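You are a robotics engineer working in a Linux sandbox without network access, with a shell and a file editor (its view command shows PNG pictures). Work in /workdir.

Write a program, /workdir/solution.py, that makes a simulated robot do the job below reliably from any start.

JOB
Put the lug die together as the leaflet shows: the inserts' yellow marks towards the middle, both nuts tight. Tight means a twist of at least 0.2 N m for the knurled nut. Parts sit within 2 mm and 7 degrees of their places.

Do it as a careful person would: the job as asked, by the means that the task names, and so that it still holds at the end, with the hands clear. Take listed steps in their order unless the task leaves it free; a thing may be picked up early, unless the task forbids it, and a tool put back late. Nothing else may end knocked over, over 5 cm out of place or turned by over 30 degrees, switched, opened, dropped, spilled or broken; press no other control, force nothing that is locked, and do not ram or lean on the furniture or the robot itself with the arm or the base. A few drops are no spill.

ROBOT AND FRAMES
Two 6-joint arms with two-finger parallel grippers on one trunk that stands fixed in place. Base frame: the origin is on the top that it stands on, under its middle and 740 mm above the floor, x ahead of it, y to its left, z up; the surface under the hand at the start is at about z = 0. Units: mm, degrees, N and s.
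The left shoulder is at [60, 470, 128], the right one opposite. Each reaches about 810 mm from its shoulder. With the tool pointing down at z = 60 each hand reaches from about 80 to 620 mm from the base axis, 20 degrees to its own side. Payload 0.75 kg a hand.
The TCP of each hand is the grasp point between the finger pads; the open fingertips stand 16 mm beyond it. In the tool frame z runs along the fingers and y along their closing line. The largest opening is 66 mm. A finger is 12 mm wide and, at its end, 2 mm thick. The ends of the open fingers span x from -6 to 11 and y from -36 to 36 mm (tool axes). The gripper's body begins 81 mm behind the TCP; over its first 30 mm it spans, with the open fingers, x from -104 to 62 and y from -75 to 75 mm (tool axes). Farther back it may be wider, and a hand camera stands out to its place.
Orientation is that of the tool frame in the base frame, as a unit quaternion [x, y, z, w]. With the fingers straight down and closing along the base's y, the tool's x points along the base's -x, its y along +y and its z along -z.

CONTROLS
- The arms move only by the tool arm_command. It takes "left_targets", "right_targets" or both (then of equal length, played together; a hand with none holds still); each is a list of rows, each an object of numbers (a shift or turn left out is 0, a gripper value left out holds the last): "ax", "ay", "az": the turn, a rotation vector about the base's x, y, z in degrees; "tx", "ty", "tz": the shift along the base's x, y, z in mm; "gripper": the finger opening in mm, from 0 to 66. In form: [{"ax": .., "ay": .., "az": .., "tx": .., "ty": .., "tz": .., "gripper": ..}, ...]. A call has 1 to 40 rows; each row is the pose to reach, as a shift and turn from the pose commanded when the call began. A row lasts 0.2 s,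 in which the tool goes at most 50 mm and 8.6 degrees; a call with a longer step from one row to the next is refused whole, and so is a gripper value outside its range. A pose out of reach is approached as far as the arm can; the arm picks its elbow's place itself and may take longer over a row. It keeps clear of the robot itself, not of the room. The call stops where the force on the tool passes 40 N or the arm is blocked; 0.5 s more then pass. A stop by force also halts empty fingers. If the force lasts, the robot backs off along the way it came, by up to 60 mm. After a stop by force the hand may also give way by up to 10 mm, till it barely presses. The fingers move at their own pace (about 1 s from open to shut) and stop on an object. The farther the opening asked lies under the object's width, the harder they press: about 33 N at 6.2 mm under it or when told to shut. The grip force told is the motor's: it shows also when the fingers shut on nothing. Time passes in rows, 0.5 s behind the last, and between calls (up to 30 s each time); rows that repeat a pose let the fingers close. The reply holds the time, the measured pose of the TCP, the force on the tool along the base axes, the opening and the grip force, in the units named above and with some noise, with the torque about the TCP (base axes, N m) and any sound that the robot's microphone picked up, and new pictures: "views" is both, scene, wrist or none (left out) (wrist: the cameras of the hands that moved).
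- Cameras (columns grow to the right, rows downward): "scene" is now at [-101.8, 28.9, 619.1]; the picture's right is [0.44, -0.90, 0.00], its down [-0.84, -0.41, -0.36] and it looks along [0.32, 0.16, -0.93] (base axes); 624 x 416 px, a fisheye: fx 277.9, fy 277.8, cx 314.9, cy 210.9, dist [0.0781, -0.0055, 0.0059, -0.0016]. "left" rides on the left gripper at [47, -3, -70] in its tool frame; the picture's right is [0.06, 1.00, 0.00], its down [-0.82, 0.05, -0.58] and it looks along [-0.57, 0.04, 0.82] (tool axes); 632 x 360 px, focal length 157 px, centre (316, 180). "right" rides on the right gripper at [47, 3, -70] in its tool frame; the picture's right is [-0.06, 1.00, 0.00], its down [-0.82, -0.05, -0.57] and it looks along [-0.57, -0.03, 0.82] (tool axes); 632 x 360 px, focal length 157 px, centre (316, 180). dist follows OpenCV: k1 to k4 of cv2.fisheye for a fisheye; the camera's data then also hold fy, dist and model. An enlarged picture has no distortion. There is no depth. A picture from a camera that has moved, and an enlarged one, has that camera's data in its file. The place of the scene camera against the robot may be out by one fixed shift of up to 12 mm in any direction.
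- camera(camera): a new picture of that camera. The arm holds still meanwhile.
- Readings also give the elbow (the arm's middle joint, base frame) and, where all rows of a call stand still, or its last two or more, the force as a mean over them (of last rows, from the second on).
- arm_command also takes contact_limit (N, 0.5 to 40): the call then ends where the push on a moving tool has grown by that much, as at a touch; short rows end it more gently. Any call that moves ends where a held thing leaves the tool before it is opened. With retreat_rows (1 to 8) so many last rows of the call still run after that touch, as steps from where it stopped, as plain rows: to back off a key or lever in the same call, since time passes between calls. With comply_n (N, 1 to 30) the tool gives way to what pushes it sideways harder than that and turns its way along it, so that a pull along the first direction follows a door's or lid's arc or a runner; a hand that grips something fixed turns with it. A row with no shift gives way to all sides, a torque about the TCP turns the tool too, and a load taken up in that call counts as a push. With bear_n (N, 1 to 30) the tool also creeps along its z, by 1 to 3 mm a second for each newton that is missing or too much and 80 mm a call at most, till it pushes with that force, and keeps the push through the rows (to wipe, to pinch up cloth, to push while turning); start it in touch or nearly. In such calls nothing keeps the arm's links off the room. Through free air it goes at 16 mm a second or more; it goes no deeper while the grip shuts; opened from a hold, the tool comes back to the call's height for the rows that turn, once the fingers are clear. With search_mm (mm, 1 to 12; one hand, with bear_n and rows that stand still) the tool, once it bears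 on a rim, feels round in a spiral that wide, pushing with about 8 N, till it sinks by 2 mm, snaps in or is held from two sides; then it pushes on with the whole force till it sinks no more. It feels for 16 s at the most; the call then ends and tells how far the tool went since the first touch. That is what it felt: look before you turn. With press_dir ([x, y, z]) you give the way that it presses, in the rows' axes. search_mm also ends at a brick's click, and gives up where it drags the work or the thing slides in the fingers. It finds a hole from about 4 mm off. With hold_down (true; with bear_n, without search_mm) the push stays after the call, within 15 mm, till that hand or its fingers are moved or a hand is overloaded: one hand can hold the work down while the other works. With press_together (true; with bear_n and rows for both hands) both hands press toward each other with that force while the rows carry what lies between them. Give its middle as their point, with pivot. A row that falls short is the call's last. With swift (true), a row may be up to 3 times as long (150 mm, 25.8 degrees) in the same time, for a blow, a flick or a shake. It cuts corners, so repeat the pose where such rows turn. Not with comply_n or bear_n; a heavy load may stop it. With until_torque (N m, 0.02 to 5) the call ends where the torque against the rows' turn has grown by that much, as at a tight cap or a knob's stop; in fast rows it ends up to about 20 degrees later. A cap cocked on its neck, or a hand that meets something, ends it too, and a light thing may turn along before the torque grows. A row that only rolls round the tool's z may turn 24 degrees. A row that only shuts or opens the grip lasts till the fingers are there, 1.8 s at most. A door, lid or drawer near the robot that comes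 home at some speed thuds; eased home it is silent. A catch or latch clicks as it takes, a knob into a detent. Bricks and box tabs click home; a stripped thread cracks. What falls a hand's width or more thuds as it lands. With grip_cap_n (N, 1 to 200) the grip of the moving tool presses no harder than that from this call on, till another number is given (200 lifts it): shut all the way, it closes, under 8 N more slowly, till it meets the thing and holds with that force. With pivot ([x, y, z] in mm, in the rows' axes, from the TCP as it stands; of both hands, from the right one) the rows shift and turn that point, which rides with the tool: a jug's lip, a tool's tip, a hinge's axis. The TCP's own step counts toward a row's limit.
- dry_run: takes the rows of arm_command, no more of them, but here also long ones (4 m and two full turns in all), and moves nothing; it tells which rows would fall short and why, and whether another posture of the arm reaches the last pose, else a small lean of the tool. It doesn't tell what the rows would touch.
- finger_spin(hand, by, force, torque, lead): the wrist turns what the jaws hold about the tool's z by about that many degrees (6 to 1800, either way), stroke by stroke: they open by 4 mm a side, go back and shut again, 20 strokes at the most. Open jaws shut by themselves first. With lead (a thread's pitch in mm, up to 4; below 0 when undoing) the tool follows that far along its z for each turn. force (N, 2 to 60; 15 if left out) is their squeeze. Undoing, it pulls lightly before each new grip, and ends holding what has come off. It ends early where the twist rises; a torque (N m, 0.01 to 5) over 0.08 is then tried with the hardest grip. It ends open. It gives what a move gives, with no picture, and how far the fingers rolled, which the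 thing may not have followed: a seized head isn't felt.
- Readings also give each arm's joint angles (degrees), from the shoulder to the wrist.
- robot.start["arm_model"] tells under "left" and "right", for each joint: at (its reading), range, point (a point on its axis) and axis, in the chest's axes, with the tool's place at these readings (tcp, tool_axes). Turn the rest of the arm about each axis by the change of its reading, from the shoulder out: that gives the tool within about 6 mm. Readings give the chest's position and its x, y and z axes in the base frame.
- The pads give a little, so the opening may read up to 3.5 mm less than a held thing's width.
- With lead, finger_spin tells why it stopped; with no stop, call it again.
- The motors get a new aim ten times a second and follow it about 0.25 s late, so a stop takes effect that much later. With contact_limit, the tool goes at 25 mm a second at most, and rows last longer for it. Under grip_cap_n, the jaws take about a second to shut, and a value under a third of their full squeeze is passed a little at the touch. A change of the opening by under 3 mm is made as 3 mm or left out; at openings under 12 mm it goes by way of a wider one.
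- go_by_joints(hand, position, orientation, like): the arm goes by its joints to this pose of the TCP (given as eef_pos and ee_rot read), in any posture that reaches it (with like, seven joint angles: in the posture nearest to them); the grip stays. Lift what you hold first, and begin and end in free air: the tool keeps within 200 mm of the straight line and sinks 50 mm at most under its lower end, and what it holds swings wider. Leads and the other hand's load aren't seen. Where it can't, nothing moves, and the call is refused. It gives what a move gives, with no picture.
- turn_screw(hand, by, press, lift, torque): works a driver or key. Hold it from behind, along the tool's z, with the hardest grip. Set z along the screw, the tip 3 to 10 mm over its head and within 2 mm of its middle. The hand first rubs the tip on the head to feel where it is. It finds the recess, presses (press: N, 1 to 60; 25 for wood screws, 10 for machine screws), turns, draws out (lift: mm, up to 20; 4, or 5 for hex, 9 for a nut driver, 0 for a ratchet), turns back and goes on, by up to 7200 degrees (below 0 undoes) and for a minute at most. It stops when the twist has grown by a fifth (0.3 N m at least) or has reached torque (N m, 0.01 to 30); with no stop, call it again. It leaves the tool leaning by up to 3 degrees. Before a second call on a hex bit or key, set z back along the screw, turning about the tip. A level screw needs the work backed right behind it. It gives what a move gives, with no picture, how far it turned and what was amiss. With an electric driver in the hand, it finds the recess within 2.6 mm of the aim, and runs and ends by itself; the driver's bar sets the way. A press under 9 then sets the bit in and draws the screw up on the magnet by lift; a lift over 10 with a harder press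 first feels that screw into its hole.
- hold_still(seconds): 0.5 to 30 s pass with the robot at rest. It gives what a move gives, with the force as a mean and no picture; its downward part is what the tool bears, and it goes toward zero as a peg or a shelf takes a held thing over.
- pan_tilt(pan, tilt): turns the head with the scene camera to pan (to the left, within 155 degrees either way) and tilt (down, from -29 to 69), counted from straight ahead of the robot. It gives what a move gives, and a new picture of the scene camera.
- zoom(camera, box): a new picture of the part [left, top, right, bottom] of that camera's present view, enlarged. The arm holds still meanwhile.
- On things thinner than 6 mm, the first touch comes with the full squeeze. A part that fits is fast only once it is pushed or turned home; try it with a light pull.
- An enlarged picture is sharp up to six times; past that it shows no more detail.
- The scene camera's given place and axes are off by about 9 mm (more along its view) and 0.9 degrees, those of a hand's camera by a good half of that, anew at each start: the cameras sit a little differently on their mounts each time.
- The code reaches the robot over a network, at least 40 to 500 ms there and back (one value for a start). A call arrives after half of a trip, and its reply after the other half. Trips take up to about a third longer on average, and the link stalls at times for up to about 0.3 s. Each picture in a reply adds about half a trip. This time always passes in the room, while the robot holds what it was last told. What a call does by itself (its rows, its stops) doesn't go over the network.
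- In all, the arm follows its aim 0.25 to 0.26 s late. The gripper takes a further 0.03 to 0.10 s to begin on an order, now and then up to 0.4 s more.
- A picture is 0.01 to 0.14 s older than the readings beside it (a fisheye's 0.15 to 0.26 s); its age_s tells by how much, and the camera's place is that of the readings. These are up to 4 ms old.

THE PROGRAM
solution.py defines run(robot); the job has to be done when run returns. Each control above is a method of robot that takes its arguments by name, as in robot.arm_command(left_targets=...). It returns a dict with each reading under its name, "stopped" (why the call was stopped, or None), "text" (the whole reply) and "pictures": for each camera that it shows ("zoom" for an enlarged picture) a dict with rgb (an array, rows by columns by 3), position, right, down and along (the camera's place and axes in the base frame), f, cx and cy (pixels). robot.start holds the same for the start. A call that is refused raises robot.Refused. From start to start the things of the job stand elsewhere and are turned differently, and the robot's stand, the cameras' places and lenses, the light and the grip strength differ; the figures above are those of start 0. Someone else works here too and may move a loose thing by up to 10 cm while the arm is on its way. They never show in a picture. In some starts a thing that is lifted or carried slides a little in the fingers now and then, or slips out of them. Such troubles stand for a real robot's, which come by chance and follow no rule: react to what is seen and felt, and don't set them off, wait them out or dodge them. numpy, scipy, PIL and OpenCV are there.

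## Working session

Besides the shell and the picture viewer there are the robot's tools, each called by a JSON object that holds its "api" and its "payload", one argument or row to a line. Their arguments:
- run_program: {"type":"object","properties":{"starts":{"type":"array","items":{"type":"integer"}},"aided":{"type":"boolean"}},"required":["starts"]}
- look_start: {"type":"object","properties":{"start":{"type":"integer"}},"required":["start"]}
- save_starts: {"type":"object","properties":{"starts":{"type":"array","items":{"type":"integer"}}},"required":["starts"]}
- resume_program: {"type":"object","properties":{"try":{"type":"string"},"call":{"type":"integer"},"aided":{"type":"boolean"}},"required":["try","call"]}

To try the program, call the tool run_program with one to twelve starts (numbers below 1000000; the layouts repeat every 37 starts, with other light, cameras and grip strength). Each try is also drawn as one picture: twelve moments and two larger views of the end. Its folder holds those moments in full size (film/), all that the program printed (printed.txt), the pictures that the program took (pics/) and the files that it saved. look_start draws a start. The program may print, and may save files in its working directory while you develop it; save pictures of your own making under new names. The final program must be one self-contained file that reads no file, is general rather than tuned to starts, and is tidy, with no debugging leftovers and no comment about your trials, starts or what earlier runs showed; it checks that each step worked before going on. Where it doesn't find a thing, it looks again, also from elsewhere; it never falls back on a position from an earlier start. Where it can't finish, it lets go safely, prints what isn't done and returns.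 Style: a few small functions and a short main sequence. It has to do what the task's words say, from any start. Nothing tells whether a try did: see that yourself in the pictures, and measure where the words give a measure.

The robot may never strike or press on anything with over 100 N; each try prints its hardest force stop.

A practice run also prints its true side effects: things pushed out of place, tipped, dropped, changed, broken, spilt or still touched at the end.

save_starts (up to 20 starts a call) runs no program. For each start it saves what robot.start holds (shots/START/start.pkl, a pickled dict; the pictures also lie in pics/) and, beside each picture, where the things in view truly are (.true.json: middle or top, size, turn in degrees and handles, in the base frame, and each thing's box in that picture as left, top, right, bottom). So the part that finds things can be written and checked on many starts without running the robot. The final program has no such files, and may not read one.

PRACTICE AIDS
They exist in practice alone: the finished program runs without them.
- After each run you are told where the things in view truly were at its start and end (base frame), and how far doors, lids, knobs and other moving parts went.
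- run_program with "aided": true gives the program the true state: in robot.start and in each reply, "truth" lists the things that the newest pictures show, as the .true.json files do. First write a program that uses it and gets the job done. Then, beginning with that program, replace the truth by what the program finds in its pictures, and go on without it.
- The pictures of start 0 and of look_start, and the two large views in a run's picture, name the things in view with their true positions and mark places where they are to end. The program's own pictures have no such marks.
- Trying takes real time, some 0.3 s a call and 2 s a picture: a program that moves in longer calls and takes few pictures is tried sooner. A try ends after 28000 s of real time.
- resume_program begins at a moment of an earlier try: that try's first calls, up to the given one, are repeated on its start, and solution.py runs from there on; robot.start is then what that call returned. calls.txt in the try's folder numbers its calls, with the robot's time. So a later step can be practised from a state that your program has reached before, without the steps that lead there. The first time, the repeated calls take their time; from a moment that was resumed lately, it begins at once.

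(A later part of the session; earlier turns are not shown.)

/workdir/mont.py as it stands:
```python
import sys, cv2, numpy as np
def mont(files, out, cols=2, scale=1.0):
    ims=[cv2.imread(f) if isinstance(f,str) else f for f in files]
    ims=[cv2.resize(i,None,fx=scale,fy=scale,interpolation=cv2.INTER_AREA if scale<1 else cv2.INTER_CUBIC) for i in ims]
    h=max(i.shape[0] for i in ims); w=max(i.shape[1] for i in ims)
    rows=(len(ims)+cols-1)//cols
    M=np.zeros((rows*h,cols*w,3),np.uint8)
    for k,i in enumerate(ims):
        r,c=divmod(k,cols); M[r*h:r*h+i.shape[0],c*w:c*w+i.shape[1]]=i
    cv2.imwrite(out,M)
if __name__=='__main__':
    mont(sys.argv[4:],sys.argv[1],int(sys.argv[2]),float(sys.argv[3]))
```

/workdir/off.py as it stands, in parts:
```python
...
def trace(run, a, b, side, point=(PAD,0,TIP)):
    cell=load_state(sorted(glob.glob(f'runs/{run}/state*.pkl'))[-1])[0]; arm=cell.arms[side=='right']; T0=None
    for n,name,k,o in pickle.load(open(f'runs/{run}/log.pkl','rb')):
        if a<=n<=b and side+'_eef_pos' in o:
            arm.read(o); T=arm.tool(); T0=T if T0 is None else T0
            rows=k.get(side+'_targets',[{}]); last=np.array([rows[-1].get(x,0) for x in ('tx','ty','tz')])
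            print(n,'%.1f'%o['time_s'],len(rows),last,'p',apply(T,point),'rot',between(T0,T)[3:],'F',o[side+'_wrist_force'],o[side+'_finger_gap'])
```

{"api": "resume_program", "payload": {
  "try": "021_start4",
  "call": 869
}}

```text
start 4: the program ran to its end; ended at 2005 s after 11 calls; force stops 0; side effects: wd nut0 is still touched; picture: runs/022_start4/film.png
truly, at the start (base frame, mm): die base middle [220.0, 13.0, 43.0], turned -81.0 degrees; spacer rail middle [306.0, 216.0, 17.0], turned 59.0 degrees; spacer rail middle [248.0, 359.0, 17.0], turned -153.0 degrees; ejector plate middle [349.0, 81.0, 5.0], turned 171.0 degrees; ejector pin middle [166.0, -231.0, 32.0], turned -73.0 degrees; ejector pin middle [176.0, -263.0, 32.0], turned -73.0 degrees; ejector pin middle [186.0, -294.0, 32.0], turned -73.0 degrees; ejector pin middle [196.0, -326.0, 32.0], turned -73.0 degrees; return spring middle [281.0, -136.0, 12.0], turned -18.0 degrees; return spring middle [520.0, -245.0, 12.0], turned -20.0 degrees; holder plate middle [413.0, 386.0, 7.0], turned 22.0 degrees; runner block middle [228.0, 270.0, 8.0], turned 119.0 degrees; cavity insert middle [178.0, 166.0, 8.0], turned -68.0 degrees; cavity insert middle [542.0, 289.0, 8.0], turned 141.0 degrees; sprue cone middle [309.0, -82.0, 15.0], turned 121.0 degrees; washer middle [298.0, -238.0, 15.0], turned -103.0 degrees
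truly, at the end (base frame, mm): die base middle [225.0, 14.0, 43.0], turned -83.0 degrees; spacer rail middle [217.0, 76.0, 35.0], turned 97.0 degrees; spacer rail middle [232.0, -49.0, 35.0], turned 96.0 degrees; ejector plate middle [225.0, 13.0, 23.0], turned 96.0 degrees; holder plate middle [225.0, 13.0, 59.0], turned -83.0 degrees; runner block middle [225.0, 12.0, 67.0], turned 97.0 degrees; cavity insert middle [228.0, -14.0, 67.0], turned 97.0 degrees; washer middle [295.0, -242.0, 15.0], turned -86.0 degrees; knurled nut middle [514.0, -313.0, 11.0], turned 120.0 degrees; washer rest middle [289.0, -267.0, 8.0], turned -103.0 degrees; thumb nut middle [231.0, -665.0, 7.0], turned -90.0 degrees; pin stand middle [155.0, -291.0, 7.0], turned -68.0 degrees; cam middle [344.0, -697.0, 15.0], turned 0.0 degrees; door plate middle [416.0, -696.0, 15.0], turned -90.0 degrees; plate rest middle [386.0, -700.0, 7.0], turned -90.0 degrees; die leaflet middle [579.0, 22.0, 133.0], turned -89.0 degrees
 {self.side} arm was stopped: {reply['stopped']}")
<run_path>.Trouble: the left arm was stopped: stopped in row 4 (left hand): the held thing left the tool; the commanded pose is now the measured one
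```

```bash
cd /workdir; cut -c1-1200 runs/022_start4/dev.txt; cat runs/022_start4/printed.txt | tail -5
```

```text
[836]   grip 40 -> 39.8
[841]   settle 0.7 in 5 [ 0.6  -0.18  0.18 -0.07  0.07  0.02]
[842] 195.3552520275116 [210.84  78.66  71.37] None ['time_s: 1999.0', 'left_eef_pos: [213.3, 79.2, 69.1]', 'left_ee_rot: [0.855, -0.517, -0.002, -0.023]', 'left_wrist_force: [-1.4, 0.5, 1.9]', 'left_mean force: [-1.32, -0.09, 1.82]', 'left_torque: [0.01, -0.01, 0.39]', 'left_finger_gap: 66.0', 'left_gripper_force: 0.0', 'left_joint angles: [69.5, 18.8, 0.0, 95.6, -2.0, 67.4, -172.1]', 'left_elbow: [114.0, 327.0, 392.9]', 'fingers rolled: 541.0', 'strokes: 5'] ['stopped', 'text', 'time_s', 'chest position', 'chest axes', 'head pan, tilt', 'fingers rolled', 'strokes', 'pictures']
[843]   grip 40 -> 58.0
[845]   !! arm_command stopped in row 4 (left hand): the held thing left the tool; the commanded pose is now the measured one []
[845] olution.py", line 672, in settle
    self.move(goal)
    ~~~~~~~~~^^^^^^
  File "solution.py", line 660, in move
    self.follow(self.straight(self.tool(), goal, self.q), touching, **row)
    ~~~~~~~~~~~^^^^^^^^^^^^^^^^^^^^^^^^^^^^^^^^^^^^^^^^^^^^^^^^^^^^^^^^^^^
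  File "solution.py", line 650, in follow
    self.send(aims[1:] + [aims[-1], last + SAG], touching, **row)
    ~~~~~~~~~^^^^^^^^^^^^^^^^^^^^^^^^^^^^^^^^^^^^^^^^^^^^^^^^^^^^
  File "solution.py", line 635, in send
    raise Trouble(f"the {self.side} arm was stopped: {reply['stopped']}")
<run_path>.Trouble: the left arm was stopped: stopped in row 4 (left hand): the held thing left the tool; the commanded pose is now the measured one

 {self.side} arm was stopped: {reply['stopped']}")
<run_path>.Trouble: the left arm was stopped: stopped in row 4 (left hand): the held thing left the tool; the commanded pose is now the measured one
```

```bash
cd /workdir; python3 -c "
from off import *
trace('018_start4',312,317,'right');print();trace('018_start4',346,351,'right');print();trace('018_start4',520,528,'left');print();trace('019_start4',578,583,'left');print();trace('021_start4',861,866,'left')"
```

```text
312 561.0 3 [ 0.05  0.09 -4.01] p [204.36  41.68  50.86] rot [0. 0. 0.] F [-1.2, -5.1, 0.4] 2.6
313 562.4 3 [ 0.04  0.12 -4.  ] p [204.62  42.5   50.92] rot [ 0.41  0.02 -0.31] F [2.5, 8.4, 9.8] 2.6
314 569.0 3 [0 0 0] p [203.16  42.43  43.34] rot [ 1.28 -0.19 -0.28] F [1.0, 2.0, 0.5] 2.6
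315 570.5 3 [0. 0. 0.] p [203.16  42.33  43.34] rot [ 1.28 -0.19 -0.28] F [1.1, 1.8, 0.8] 2.6
316 572.1 3 [0. 0. 0.] p [203.19  42.35  43.34] rot [ 1.35 -0.28 -0.22] F [1.1, 1.6, 0.3] 13.8
317 574.2 6 [-0.51 -1.63 51.01] p [202.01  40.1   83.94] rot [ 0.25  0.03 -0.22] F [0.6, 2.8, -1.6] 13.8

346 628.0 3 [ 0.2   0.21 -4.  ] p [229.59  47.11  52.15] rot [0. 0. 0.] F [2.2, 6.1, -0.5] 2.6
347 629.5 3 [ 0.05  0.12 -4.  ] p [230.16  47.79  52.03] rot [ 0.64 -0.33  0.03] F [0.6, 2.4, -0.6] 2.6
348 638.7 3 [0 0 0] p [229.4   46.76  44.93] rot [ 0.51 -0.42  0.04] F [4.4, 10.5, 7.8] 2.6
349 640.1 3 [0. 0. 0.] p [229.4   46.76  45.03] rot [ 0.51 -0.42  0.04] F [3.1, 10.4, 6.2] 2.6
350 641.8 3 [0. 0. 0.] p [229.62  47.22  42.33] rot [ 0.72 -0.57  0.17] F [3.7, 9.8, 1.5] 13.8
351 643.8 6 [-0.34 -1.03 48.42] p [229.34  44.97  82.15] rot [-0.06 -0.35  0.07] F [-0.2, -0.9, -3.3] 13.8

520 935.4 3 [ 0.03 -0.15 -6.  ] p [221.14  14.85  87.36] rot [0. 0. 0.] F [2.1, -5.5, 3.9] 53.8
521 936.8 3 [ 0.03 -0.15 -6.  ] p [221.18  14.57  87.38] rot [-0.64 -0.09  0.01] F [1.5, -3.8, 10.3] 53.8
522 945.7 3 [0 0 0] p [221.4   16.78  67.26] rot [-0.57 -0.03 -0.22] F [0.7, -1.4, 0.8] 53.8
523 947.2 3 [ 0.02 -0.1  -4.  ] p [221.4   16.78  67.36] rot [-0.57 -0.03 -0.22] F [-1.8, 6.3, 0.3] 53.8
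524 948.6 3 [ 0.02 -0.1  -4.  ] p [221.46  16.77  67.26] rot [-0.96 -0.17 -0.21] F [-1.2, 2.0, 10.4] 53.8
525 957.6 3 [0 0 0] p [220.64  17.67  53.6 ] rot [-1.25 -0.95 -0.29] F [1.7, -3.9, 1.4] 53.8
526 959.1 3 [0. 0. 0.] p [220.64  17.67  53.6 ] rot [-1.25 -0.95 -0.29] F [1.5, -4.1, 1.6] 53.8
527 960.7 3 [0. 0. 0.] p [220.64  17.76  53.5 ] rot [-1.25 -0.96 -0.29] F [0.8, -2.4, 0.0] 63.7
528 962.5 5 [-0.14  0.99 35.92] p [219.51  18.94  81.61] rot [-0.34 -0.47 -0.52] F [2.1, -3.9, -2.1] 63.7

578 1059.1 3 [-0.03 -0.11 -4.  ] p [224.62  -7.58  80.8 ] rot [0. 0. 0.] F [-1.1, 3.8, -1.3] 40.8
579 1060.5 3 [-0.04 -0.16 -6.  ] p [225.4   -9.77  80.79] rot [-0.51 -0.02  0.18] F [-2.3, 5.6, 3.5] 40.8
580 1065.2 3 [0 0 0] p [225.14 -11.05  68.94] rot [-0.14  0.45 -0.25] F [1.2, -0.8, 7.9] 40.8
581 1066.6 3 [0. 0. 0.] p [225.17 -11.06  68.94] rot [-0.22  0.38 -0.14] F [0.4, -1.9, 4.0] 40.8
582 1068.2 3 [0. 0. 0.] p [225.07 -11.29  69.06] rot [-0.31  0.45 -0.16] F [0.7, -3.2, 1.1] 50.7
583 1070.0 5 [ 0.11  0.64 31.11] p [223.99  -8.62  92.41] rot [ 0.3   0.84 -0.03] F [-1.3, 2.9, -2.9] 50.7

861 1605.8 3 [-0.2  -0.47  1.21] p [210.39  81.73 102.78] rot [0. 0. 0.] F [0.3, -1.8, 0.3] 26.0
862 1607.2 3 [-0.07 -0.21 -4.  ] p [210.21  80.95 100.79] rot [-0.25  0.04  0.01] F [-1.5, 1.2, 0.3] 25.7
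863 1608.7 3 [ 0.02 -0.1  -4.  ] p [210.69  78.66  99.81] rot [-0.96 -0.14  0.03] F [0.4, -3.9, 4.5] 25.5
864 1614.6 3 [0 0 0] p [210.31  82.05  90.59] rot [-1.19 -0.27 -0.08] F [-1.0, 2.2, -0.7] 25.5
865 1616.0 3 [0. 0. 0.] p [210.21  82.05  90.59] rot [-1.19 -0.27 -0.08] F [-1.2, 1.9, -2.1] 25.5
866 1690.2 1 [0 0 0] p [211.15  79.11  91.97] rot [  -0.23   -0.59 -151.78] F [2.5, -4.7, 0.4] 65.8
```

```bash
cd /workdir && wc -l src/*.py && cat mk.sh && cat src/a_geometry.py src/b_parts.py
```

```text
  183 src/a_geometry.py
   94 src/b_parts.py
  257 src/c_vision.py
  209 src/d_arm.py
  338 src/e_job.py
   98 src/z_dev.py
 1179 total
#!/bin/bash
# usage: mk.sh LAST [RESUME_STATE]
cd /workdir; cat src/[a-e]_*.py src/z_dev.py > solution.py
echo "LAST = ${1:-99}" >> solution.py; echo "RESUME = '${2:+/workdir/runs/$2}'" >> solution.py
python3 -c "import ast;ast.parse(open('solution.py').read())" && wc -l solution.py
"""Puts the lug die together in the leaflet's order.

The head camera maps the table, each arm is calibrated by looking at a large part, and every
pick and placement is aimed by fitting edge models of the parts to the hand camera's pictures.
Units are mm and degrees; a pose is a 4 x 4 matrix, and a part's frame lies in its underside.
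"""
from dataclasses import dataclass
from itertools import product

import cv2
import numpy as np
from numpy.linalg import inv, norm
from scipy.optimize import least_squares
from scipy.spatial.transform import Rotation


class Trouble(Exception):
    """A step did not go as intended."""


# ---------------------------------------------------------------- poses

def frame(position=(0, 0, 0), turn=(0, 0, 0)):
    pose = np.eye(4)
    pose[:3, :3] = cv2.Rodrigues(np.radians(np.array(turn, float)))[0]
    pose[:3, 3] = position
    return pose


def at(x=0, y=0, z=0, yaw=0):
    return frame((x, y, z), (0, 0, yaw))


def twist(six):
    return frame(six[:3], six[3:])


def untwist(pose):
    return np.r_[pose[:3, 3], np.degrees(cv2.Rodrigues(pose[:3, :3].copy())[0].ravel())]


def apply(pose, points):
    return np.asarray(points, float) @ pose[:3, :3].T + pose[:3, 3]


def between(start, end):
    """Shift and turn from one pose to another, in the outer frame's axes."""
    return np.r_[end[:3, 3] - start[:3, 3], untwist(end @ inv(start))[3:]]


def shifted(pose, six):
    out = frame(turn=six[3:]) @ pose
    out[:3, 3] = pose[:3, 3] + six[:3]
    return out


def raised(pose, height):
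    return at(z=height) @ pose


def level(pose, z=0):
    return at(pose[0, 3], pose[1, 3], z, np.degrees(np.arctan2(pose[1, 0], pose[0, 0])))


DOWN = frame(turn=(0, 180, 0))


# ---------------------------------------------------------------- shapes

def line(a, b, step=2.0):
    """Edge samples as rows of point and direction."""
    a, b = np.array(a, float), np.array(b, float)
    n = max(2, round(norm(b - a) / step))
    return np.c_[a + np.outer((np.arange(n) + .5) / n, b - a), np.tile((b - a) / norm(b - a), (n, 1))]


def ring(x, y, z, r):
    a = np.linspace(0, 2 * np.pi, int(16 + 2 * r), endpoint=False)
    return np.c_[x + r * np.cos(a), y + r * np.sin(a), z + 0 * a, -np.sin(a), np.cos(a), 0 * a]


def corners(z, length, width, x=0, y=0):
    return [(x + i * length / 2, y + j * width / 2, z) for i, j in ((1, 1), (-1, 1), (-1, -1), (1, -1))]


def loop(points, step=2.0):
    return np.vstack([line(points[i - 1], point, step) for i, point in enumerate(points)])


def cuboid(length, width, height):
    low, high = corners(0, length, width), corners(height, length, width)
    return np.vstack([loop(low, 4), loop(high), *map(line, low, high)])


def block(x0, x1, y0, y1, z0, z1):
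    """A convex solid: planes whose rows times (x, y, z, 1) are all negative inside."""
    return np.c_[np.r_[np.eye(3), -np.eye(3)], [-x1, -y1, -z1, x0, y0, z0]]


def slab(length, width, height):
    return block(-length / 2, length / 2, -width / 2, width / 2, 0, height)


class Shape:
    """Edges, convex solids, and upright rods given as (x, y, z0, z1, r0, r1)."""

    def __init__(self, edges=(), solids=(), rods=()):
        self.edges = np.vstack([np.zeros((0, 6)), *edges])
        self.solids, self.rods = list(solids), list(rods)

    def __add__(self, other):
        return Shape([self.edges, other.edges], self.solids + other.solids, self.rods + other.rods)

    def moved(self, pose):
        edges = np.c_[apply(pose, self.edges[:, :3]), self.edges[:, 3:] @ pose[:3, :3].T]
        rods = [(*apply(pose, (x, y, z0)), apply(pose, (x, y, z1))[2], r0, r1)
                for x, y, z0, z1, r0, r1 in self.rods]
        return Shape([edges], [planes @ inv(pose) for planes in self.solids], rods)

    def points(self):
        """Points all over the edges and rods."""
        rings = [ring(x, y, z0 + t * (z1 - z0), r0 + t * (r1 - r0))[::2] for x, y, z0, z1, r0, r1 in self.rods
                 for t in np.linspace(0, 1, int((z1 - z0) / 8) + 2)]
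        return np.vstack([self.edges, *rings])[:, :3]

    def outline(self, eye):
        """The edges, and the rods' flanks as seen from the eye."""
        out = [self.edges]
        for x, y, z0, z1, r0, r1 in self.rods:
            cos = (r0 + (r1 - r0) * (eye[2] - z0) / (z1 - z0)) / (np.hypot(eye[0] - x, eye[1] - y) + 1e-6)
            for side in (1, -1) if abs(cos) < .97 else ():
                a = np.arctan2(eye[1] - y, eye[0] - x) + side * np.arccos(cos)
                out.append(line((x + r0 * np.cos(a), y + r0 * np.sin(a), z0),
                                (x + r1 * np.cos(a), y + r1 * np.sin(a), z1), 1.5))
        return np.vstack(out)

    def hides(self, points, eye, slack=.2):
        rays = eye - points + 1e-7
        hidden = np.zeros(len(points), bool)
        for planes in self.solids:
            rate = rays @ planes[:, :3].T
            t = -(points @ planes[:, :3].T + planes[:, 3] + slack) / rate
            hidden |= np.where(rate < 0, t, 0).max(1) < np.where(rate > 0, t, 1).min(1)
        for x, y, z0, z1, r0, r1 in self.rods:
            a, b = (z0 + slack - points[:, 2]) / rays[:, 2], (z1 - slack - points[:, 2]) / rays[:, 2]
            first, last = np.maximum(np.minimum(a, b), 0), np.minimum(np.maximum(a, b), 1)
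            off = points[:, :2] - (x, y)
            t = np.clip(-(off * rays[:, :2]).sum(1) / (rays[:, :2] ** 2).sum(1), first, last)
            radius = r0 + (r1 - r0) * (points[:, 2] + t * rays[:, 2] - z0) / (z1 - z0) - slack
            hidden |= (first < last) & (norm(off + t[:, None] * rays[:, :2], axis=1) < radius)
        return hidden

    def distance(self, points):
        """About how near the points come to the solids; negative inside."""
        return min((points @ planes[:, :3].T + planes[:, 3]).max(1).min(initial=99) for planes in self.solids)


def plate(length, width, height, *edges, rods=()):
    return Shape([cuboid(length, width, height), *edges], [slab(length, width, height)], rods)


def turned(*steps, rings=()):
    """A round part from (z0, z1, r0, r1) sections and (z, r) rims."""
    return Shape([ring(0, 0, z, r) for z, r in rings], rods=[(0, 0, *step) for step in steps])


TIP, PAD = 15.5, 3.0  # the fingertips' z and the pads' middle x, in the tool frame


def fingers(gap, margin=0.0):
    solids = []
    for s in (1, -1):
        planes = np.array([(0, -s, 0, gap / 2), (0, s, .43, -gap / 2 - 1.5 - .43 * TIP), (0, s, 0, -gap / 2 - 25),
                           (1, 0, .2, -8.5 - .2 * TIP), (-1, 0, .36, -2.5 - .36 * TIP), (0, 0, 1, -TIP), (0, 0, -1, -85)])
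        solids.append(planes / norm(planes[:, :3], axis=1, keepdims=True) - (0, 0, 0, margin))
    return Shape(solids=solids)


PALM = Shape(solids=[block(-36, 34, -60, 60, -85, -48), block(-28, 28, -75, 75, -112, -80),
                     block(28, 62, -14, 14, -100, -66), block(-104, -28, -32, 32, -150, -103),
                     block(-36, 36, -36, 36, -240, -110)])


# ---------------------------------------------------------------- the parts

BOTH = (1, -1)
PIN_PLACES = [(26.5 * i, 13 * j) for i, j in product(BOTH, BOTH)]
BASE_TOP, POCKET = 17.0, 7.0
GREY, DARK, BRASS, BLUE = (.33, 1.1), (.2, .75), (1.3, 9), (-9, -.18)
ROUND, HALF_TURN, ONE_WAY = range(0, 360, 15), (0, 180), (0,)


@dataclass
class Kind:
    shape: Shape
    turns: tuple          # turns about z that leave it the same
    face: tuple = None    # length, width and height of the face by which it is found on the mat
    tone: tuple = None    # that face's range of log red/blue, counted from the mat's
    count: int = 1
    width: float = 0      # between the fingers
    tips: float = 0       # height of the fingertips over its underside when held


def base_shape():
    uprights = [(s * x, s * y, top, r, tip) for s in BOTH for x, y, top, r, tip in
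                ((63, 0, 86, 3.95, 3.1), (40.5, 0, 51, 2.9, 2.2), (63, 18, 25.5, 2.4, 1.45))]
    return plate(180, 85, BASE_TOP, *[ring(x, y, top, tip) for x, y, top, _, tip in uprights],
                 rods=[(x, y, BASE_TOP, top - 1.2, r, r) for x, y, top, r, _ in uprights])


def holder_shape():
    edges = [cuboid(150, 54, 14), loop(corners(14, 86, 43)), *[ring(63 * s, 0, 14, 4.4) for s in BOTH],
             *[ring(x, y, POCKET, 2.7) for x, y in PIN_PLACES]]
    return Shape(edges, [slab(150, 54, POCKET), block(43, 75, -27, 27, 0, 14), block(-75, -43, -27, 27, 0, 14),
                         block(-75, 75, 21.5, 27, 0, 14), block(-75, 75, -27, -21.5, 0, 14)])


def insert_shape():
    edges = [cuboid(32, 41, 16), ring(0, 13, 16, 2.6), ring(0, -13, 13, 2.6), ring(0, 4.4, 13, 2.85),
             loop(corners(16, 12, 29.6, 0, -3.8)), loop(corners(16, 6.2, 12.4, 11.8, 9.3), 1)]
    return Shape(edges, [slab(32, 41, 13), block(6, 16, -20.5, 20.5, 0, 16), block(-16, -6, -20.5, 20.5, 0, 16)])


KINDS = {
    'die base': Kind(base_shape(), HALF_TURN, (180, 85, BASE_TOP), GREY),
    'pin stand': Kind(plate(135, 75, 14, *[ring(-49.5 + 33 * i, 20, 14, 4.6) for i in range(4)],
                            *[ring(-49.5 + 33 * i, -20, 14, 2.9) for i in range(2)], ring(35, -20, 14, 4.5)),
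                      ONE_WAY, (135, 75, 14), GREY),
    'holder plate': Kind(holder_shape(), HALF_TURN, (150, 54, 14), GREY, 1, 54, 2),
    'ejector plate': Kind(plate(100, 50, 10, *[ring(40.5 * s, 0, 10, 3.3) for s in BOTH],
                                *[ring(x, y, 10, 4.4) for x, y in PIN_PLACES]),
                          HALF_TURN, (100, 50, 10), BRASS, 1, 50, 1.5),
    'washer rest': Kind(plate(100, 40, 4, rods=[(25 * s, 0, 4, 14, 5, 5) for s in BOTH]),
                        HALF_TURN, (100, 40, 4), GREY),
    'insert': Kind(insert_shape(), ONE_WAY, (32, 41, 16), (.33, 9), 2, 41, 9),
    'rail': Kind(plate(22, 56, 34, ring(0, 0, 34, 4.4), *[ring(0, 18 * s, 34, 2.9) for s in BOTH]),
                 HALF_TURN, (22, 56, 34), DARK, 2, 56, 16),
    'runner block': Kind(plate(20, 41, 16, ring(0, 0, 16, 4.4)), HALF_TURN, (20, 41, 16), BRASS, 1, 41, 9),
    'nut': Kind(turned((0, 10, 8, 8), (10, 22, 13, 13), rings=[(22, 13.4), (22, 4.15), (10, 13.4)]),
                ROUND, (26, 26, 22), BRASS, 2, 26, 12),
    'spring': Kind(turned((1, 22, 5.9, 5.9), rings=[(22, 6), (22, 3.6), (1, 6)]), ROUND, (12, 12, 20), BLUE, 2, 12, 13),
    'sprue cone': Kind(turned(rings=[(30, 2)]), ROUND, (4, 4, 30), (.3, 1.1), 1, 12, 11),
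    'ejector pin': Kind(turned((0, 3, 4, 4), (3, 50, 2, 2), rings=[(3, 4), (0, 4), (51, 1.35)]), ROUND, width=4, tips=24),
    'core pin': Kind(turned((1, 23, 2.5, 2.5), rings=[(24, 1.9), (.8, 2.5)]), ROUND, width=5, tips=17),
    'washer': Kind(turned((0, 2, 8.5, 8.5), rings=[(2, 8.5), (2, 4.3)]), ROUND, width=17, tips=-4),
}
STOCK = {
    'pin stand': [('ejector pin', at(-49.5 + 33 * i, 20, 6)) for i in range(4)]
    + [('core pin', at(-49.5 + 33 * i, -20, 5)) for i in range(2)],
    'washer rest': [('washer', at(25 * s, 0, 14)) for s in BOTH],
}
LEAFLET = Shape([line((.51 * z, -210, z), (.51 * z, 210, z), 8) for z in range(0, 266, 12)])
LEAFLET_RIM = Shape([loop([(0, -210, 0), (0, 210, 0), (135, 210, 265), (135, -210, 265)], 4)])
POLE_FOOT = Shape([ring(6, 0, 4, 53.5)])
POLE = POLE_FOOT + Shape([ring(6, 0, 45, 50), *[ring(6 - .2 * z, 0, z, 32) for z in range(50, 400, 12)]])
ARM_FOOT = Shape([ring(0, 0, 0, 112), ring(0, 0, 20, 112), *[ring(0, 0, z, 80)[::3] for z in range(30, 190, 15)]])
WALL = Shape([line((0, -600, z), (0, 600, z), 20) for z in range(60, 330, 20)])
LEFT_WALL, BEHIND_LEAFLET = 572, 195  # the bench stands in a corner
ROBOT = [POLE, *[ARM_FOOT.moved(at(60, 470 * s)) for s in BOTH]]


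class Thing:
    """A part on the mat, or in a host, in whose frame its place is then given."""

    def __init__(self, name, place, host=None):
        self.name, self.kind, self.place, self.host = name, KINDS[name], place, host
        self.guests = [Thing(guest, pose, self) for guest, pose in STOCK.get(name, ())]

    @property
    def pose(self):
        return self.host.pose @ self.place if self.host else self.place

    @property
    def shape(self):
        return sum((guest.kind.shape.moved(guest.place) for guest in self.guests), self.kind.shape)
```

```bash
cd /workdir && cat src/c_vision.py
```

```text
# ---------------------------------------------------------------- fitting shapes to pictures

def camera_pose(picture):
    pose = frame(picture['position'])
    u, _, v = np.linalg.svd(np.c_[picture['right'], picture['down'], picture['along']])
    pose[:3, :3] = u @ v
    return pose


class View:
    """A pinhole picture, its camera's pose, and the (shape, pose) pairs that may block the sight."""

    def __init__(self, picture, pose, blockers=()):
        self.rgb, self.f, self.pose, self.blockers = picture['rgb'], picture['f'], pose, list(blockers)
        self.centre = np.array([picture['cx'], picture['cy']]) - .5
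        self.gradients = {}

    def project(self, points):
        local = apply(inv(self.pose), points)
        return local[..., :2] / np.maximum(local[..., 2:], 1e-3) * self.f + self.centre

    def ray(self, pixel):
        ray = self.pose[:3, :3] @ np.r_[(pixel - self.centre) / self.f, 1]
        return ray / norm(ray)

    def ground(self, pixel, z):
        ray = self.ray(pixel)
        return self.pose[:3, 3] + ray * (z - self.pose[2, 3]) / ray[2]

    def contrast(self, pixels, normals, blur):
        """Edge strength across each normal, at a row of pixels for each."""
        if blur not in self.gradients:
            image = cv2.GaussianBlur(np.log(self.rgb.astype('f4') + 30), (0, 0), blur)
            self.gradients[blur] = [cv2.Sobel(image, cv2.CV_32F, *d, scale=5 * blur) for d in ((1, 0), (0, 1))]
        gx, gy = (cv2.remap(g, pixels.astype('f4'), None, cv2.INTER_LINEAR) for g in self.gradients[blur])
        nx, ny = normals.T.astype('f4')[..., None, None]
        return np.maximum(norm(gx * nx + gy * ny, axis=2) - .7 * norm(gx * ny - gy * nx, axis=2), 0)

    def visible(self, shape, pose):
        """The shape's edge points that show, with their pixels and the edges' normals there."""
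        eye = self.pose[:3, 3]
        edges = shape.outline(apply(inv(pose), eye))
        pixels = self.project(apply(pose, edges[:, :3]))
        keep = ((pixels > 3) & (pixels < np.array(self.rgb.shape[1::-1]) - 4)).all(1)
        for other, place in [(shape, pose), *self.blockers]:
            keep[keep] = ~other.hides(apply(inv(place) @ pose, edges[keep, :3]), apply(inv(place), eye))
        edges, pixels = edges[keep], pixels[keep]
        along = self.project(apply(pose, edges[:, :3] + .1 * edges[:, 3:])) - pixels
        return edges[:, :3], pixels, along[:, ::-1] * (1, -1) / (norm(along, axis=1, keepdims=True) + 1e-9)

    def nearest_edges(self, pixels, normals, reach):
        """For each pixel, the offset along its normal to an edge of the picture, and a weight."""
        t = np.linspace(-reach, reach, 2 * int(min(reach * 1.5, 20)) + 1)
        g = self.contrast(pixels[:, None] + t[:, None] * normals[:, None], normals, 1.0 if reach < 7 else 1.5)
        peak = (g[:, 1:-1] >= g[:, :-2]) & (g[:, 1:-1] > g[:, 2:])
        k = np.argmax(peak * g[:, 1:-1] / (g[:, 1:-1] + 2.5) * np.exp(-1.5 * (t[1:-1] / reach) ** 2), 1)
        i = np.arange(len(k))
        a, b, c = g[i, k], g[i, k + 1], g[i, k + 2]
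        offset = t[k + 1] + (t[1] - t[0]) * np.clip((a - c) / np.minimum(2 * (a - 2 * b + c), -1e-6), -.5, .5)
        return offset, peak[i, k] * np.clip((b - .4) / 2, 0, 1)

    def sweep(self, shape, pose, reach, yaws=(0,)):
        """Slides the shape over the picture by up to reach mm; gives the pose that meets most edges."""
        eye = self.pose[:3, 3]
        span = reach * self.f / apply(inv(self.pose), pose[:3, 3])[2]
        blur = max(1.5, round(span / 16))
        slides = np.array(list(product(np.arange(-span, span + .1, blur), repeat=2)))
        slides = slides[norm(slides, axis=1) <= span]
        best, found = -1, pose
        for yaw in yaws:
            _, pixels, normals = self.visible(shape, pose @ at(yaw=yaw))
            if len(pixels) < 5:
                continue
            thin = slice(None, None, max(1, len(pixels) // 150))
            g = self.contrast(pixels[thin, None] + slides, normals[thin], blur)
            score = (g / (g + 2.5)).mean(0) * (1 - .15 * (norm(slides, axis=1) / span) ** 2)
            if score.max() > best:
                middle = pixels.mean(0)
                swing = np.degrees(np.cross(self.ray(middle), self.ray(middle + slides[score.argmax()])))
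                best, found = score.max(), frame(eye, swing) @ frame(-eye) @ pose @ at(yaw=yaw)
        return found

    def fit(self, shape, prior, sigma, reach=0, yaws=(0,)):
        """The shape's pose near a prior (sigma: its doubt in the shape's axes), and the share of edges met."""
        pose = self.sweep(shape, prior, reach, yaws) if reach else prior
        belief = np.diag(1 / np.square(sigma))
        grain = max(1, self.f / norm(pose[:3, 3] - self.pose[:3, 3]) / 4.5)
        for span in np.array([12, 8, 6, 4, 3, 3]) * grain:
            points, pixels, normals = self.visible(shape, pose)
            if len(points) < 5:
                return prior, 0.0
            offset, weight = self.nearest_edges(pixels, normals, span)
            slope = np.stack([((self.project(apply(pose @ twist(d * .01), points)) - pixels) * normals).sum(1) * 100
                              for d in np.eye(6)], 1)
            pull, step = belief @ untwist(inv(pose) @ prior), np.zeros(6)
            for scale in (span / 2, span / 3, span / 4, span / 4):
                w = weight / (1 + ((offset - slope @ step) / max(scale, .8 * grain)) ** 2) / max(2.5, span / 2 / grain) ** 2
                step = np.linalg.solve(slope.T @ (slope * w[:, None]) + belief, slope.T @ (w * offset) + pull)
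            pose = pose @ twist(step)
        return pose, np.mean(weight * (np.abs(offset - slope @ step) < 1.5 * grain))

    def find(self, shape, prior, sigma, reach, enough):
        """Fits from guesses scattered round the prior until enough of the edges are met."""
        scatter, best = np.random.default_rng(0), (prior, 0.0)
        for attempt in range(12):
            guess = prior @ twist(scatter.normal(size=6) * sigma * .5 * (attempt > 0))
            pose, _ = self.fit(shape, guess, sigma, reach, np.linspace(-.6, .6, 3) * sigma[5])
            best = max(best, self.fit(shape, pose, sigma, 3), key=lambda fit: fit[1])
            if best[1] > enough:
                break
        return best


# ---------------------------------------------------------------- mapping the table with the head camera

MAP_SCALE, MAP_FAR, MAP_NEAR, MAP_SIDE = 1.5, 660, -120, 500
ON_MAT = (20, 20, .05, .02, .02, 10)


def fisheye_pixel(picture, point):
    local = apply(inv(camera_pose(picture)), point)
    angle = np.arctan2(norm(local[:2]), local[2])
    angle *= 1 + sum(k * angle ** (2 * i + 2) for i, k in enumerate(picture['dist']))
    return np.array([picture['cx'], picture['cy']]) + picture['f'] * angle * local[:2] / norm(local[:2])


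def photograph_table(robot):
    """Enlarged pictures of the head camera, joined into one that looks straight down."""
    whole = robot.pan_tilt(pan=0, tilt=64)['pictures']['scene']
    tiles = []
    for x, y in product((20, 230, 480), (-340, -110, 110, 350)):
        u, v = fisheye_pixel(whole, (x, y, 0)).astype(int).tolist()
        tiles.append(robot.zoom(camera='scene', box=[u - 53, v - 53, u + 53, v + 53])['pictures']['zoom'])
    return join_tiles(tiles)


def join_tiles(tiles):
    x, y, z = tiles[0]['position']
    rgb = np.zeros((int((MAP_FAR - MAP_NEAR) * MAP_SCALE), int(2 * MAP_SIDE * MAP_SCALE), 3), 'u1')
    view = View(dict(rgb=rgb, f=z * MAP_SCALE, cx=(MAP_SIDE - y) * MAP_SCALE, cy=(MAP_FAR - x) * MAP_SCALE),
                at(x, y, z, 90) @ DOWN)
    square = corners(0, 300, 300, 250)
    for tile in tiles:
        source = View(tile, camera_pose(tile))
        warp = cv2.getPerspectiveTransform(source.project(square).astype('f4'), view.project(square).astype('f4'))
        cv2.warpPerspective(tile['rgb'], warp, rgb.shape[1::-1], rgb, cv2.INTER_LINEAR, cv2.BORDER_TRANSPARENT)
    return view


def warmth_of(view):
    """Log of red over blue, counted from the mat's."""
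    logs = np.log(cv2.GaussianBlur(view.rgb.astype('f4'), (0, 0), 1) + 8)
    warmth = logs[..., 0] - logs[..., 2]
    return (warmth - np.median(warmth[::8, ::8])) * view.rgb.any(2)


def blank(warmth, view, shape, pose, margin=2):
    hull = cv2.convexHull(view.project(apply(pose, shape.points())).astype('i4'))
    cv2.fillConvexPoly(warmth, hull, 0)
    cv2.polylines(warmth, [hull], True, 0, int(2 * margin * MAP_SCALE))


def find_leaflet(view, warmth):
    """The pose of the leaflet's foot: the near side of the one patch that is wider than any part."""
    wide = cv2.morphologyEx((warmth > .3).astype('u1'), cv2.MORPH_OPEN, np.ones((160, 160), 'u1'))
    wide[view.project((200, 0, 0))[1].astype(int):] = 0
    hull = cv2.approxPolyDP(cv2.convexHull(cv2.findNonZero(wide)), 8, True)[:, 0] if wide.any() else []
    points = [view.ground(pixel, 0) for pixel in hull]
    sides = [sorted((points[i - 1], b), key=lambda p: p[1]) for i, b in enumerate(points) if norm(points[i - 1] - b) > 300]
    if not sides:
        raise Trouble('the leaflet is not in sight')
    a, b = min(sides, key=lambda side: side[0][0] + side[1][0])
    guess = at(*(a + b) / 2, np.degrees(np.arctan2(a[0] - b[0], b[1] - a[1])))
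    return level(view.fit(LEAFLET_RIM, guess, (20, 60, .05, .02, .02, 5), 70, range(-4, 5, 2))[0])


def likely_places(view, warmth, kind):
    """Poses, best first, at which a patch of the kind's size and colour shows."""
    length, width, z = kind.face
    shrink = int(np.clip(width / 8, 1, 4))
    scale = view.f / (view.pose[2, 3] - z) / shrink
    patch = cv2.resize(((warmth > kind.tone[0]) & (warmth < kind.tone[1])).astype('f4'), None,
                       fx=1 / shrink, fy=1 / shrink, interpolation=cv2.INTER_AREA)
    half = int((np.hypot(length, width) / 2 + 6 + length / 25) * scale)
    v, u = np.mgrid[-half:half + 1, -half:half + 1] / scale
    yaws = [0] if kind.turns is ROUND else range(0, 180, 6)
    scores = []
    for a in np.radians(yaws):
        out = np.hypot(u, v) - width / 2 if kind.turns is ROUND else np.maximum(
            np.abs(v * np.cos(a) + u * np.sin(a)) - length / 2, np.abs(u * np.cos(a) - v * np.sin(a)) - width / 2)
        inside, around = out < 0, np.abs(out - 3.5 - length / 25) < 2
        scores.append(cv2.filter2D(patch, -1, (inside / inside.sum() - around / around.sum()).astype('f4')))
    best, which = np.max(scores, 0), np.argmax(scores, 0)
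    for _ in range(kind.count + 4):
        _, score, _, (u, v) = cv2.minMaxLoc(best)
        if score < .5:
            return
        yield at(*view.ground((np.array([u, v]) + .5) * shrink - .5, z)[:2], 0, yaws[which[v, u]]), score
        cv2.circle(best, (u, v), int(max(width, 14) * .8 * scale), 0, -1)


def find_parts(view, warmth, name, count):
    """Up to count parts of this kind; what is found is blanked out of the warmth picture."""
    kind, fits, found = KINDS[name], [], []
    yaws = (0,) if kind.turns is ROUND else (-4, -2, 0, 2, 4)
    for guess, score in likely_places(view, warmth, kind):
        for flip in (0, 180) if kind.turns is ONE_WAY else (0,):
            pose, met = view.fit(kind.shape, guess @ at(yaw=flip), ON_MAT, 3 + kind.face[0] / 10, yaws)
            fits.append((score + met, met, level(pose)))
    fits.sort(key=lambda fit: -fit[0])
    for total, met, pose in fits:
        apart = all(norm(pose[:3, 3] - thing.pose[:3, 3]) > max(kind.face[1], 10) for thing in found)
        if total > 1.42 and met > .55 and apart and len(found) < count:
            found.append(Thing(name, pose))
            blank(warmth, view, found[-1].shape, pose)
    return found


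def head_camera_error(view, things):
    """The correction that puts the large parts flat on the mat and the pole's foot at the origin."""
    large = [thing for thing in things if thing.kind.face[0] >= 100]
    spots = np.array([view.fit(thing.kind.shape, thing.pose, (20, 20, 20, 1, 1, 5))[0][:3, 3] for thing in large])
    rows = np.r_[np.c_[spots[:, :2], np.ones(len(spots))], np.diag([80, 80, .1])]
    slope_x, slope_y, height = np.linalg.lstsq(rows, np.r_[spots[:, 2], 0, 0, 0], rcond=None)[0]
    flatten = frame((0, 0, -height), np.degrees([-slope_y, slope_x, 0]))
    foot, met = view.fit(POLE_FOOT, inv(flatten), ON_MAT, 30)
    return frame(-apply(flatten, foot[:3, 3]) * (1, 1, 0) * (met > .4)) @ flatten


def follow_die(view, warmth, die):
    """Finds the partly built die again, near where it was."""
    for reach, yaws in ((4, (0,)), (110, range(-24, 25, 4))):
        pose, _ = view.fit(die.shape, die.pose, ON_MAT, reach, yaws)
        pose, met = view.fit(die.shape, pose, ON_MAT, 8, (-2, 0, 2))
        if met > .5:
            die.place = level(pose)
            blank(warmth, view, die.shape, die.pose)
            return die
    raise Trouble('the die is not in sight')


def read_table(view, die=None, taken=()):
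    """The leaflet's pose and the things on the mat; taken names the parts that are no longer there."""
    warmth = warmth_of(view)
    leaflet = find_leaflet(view, warmth)
    wall = cv2.morphologyEx((warmth > .3).astype('u1'), cv2.MORPH_OPEN, np.ones((1, 400), 'u1'))
    warmth[wall > 0] = 0
    blank(warmth, view, LEAFLET, leaflet, 6)
    for shape in ROBOT:
        blank(warmth, view, shape, at(), 4)
    things = [follow_die(view, warmth, die)] if die else []
    for name, kind in KINDS.items():
        count = kind.count - [*taken, die and die.name].count(name)
        if kind.face and count > 0:
            things += find_parts(view, warmth, name, count)
    return leaflet, things
```

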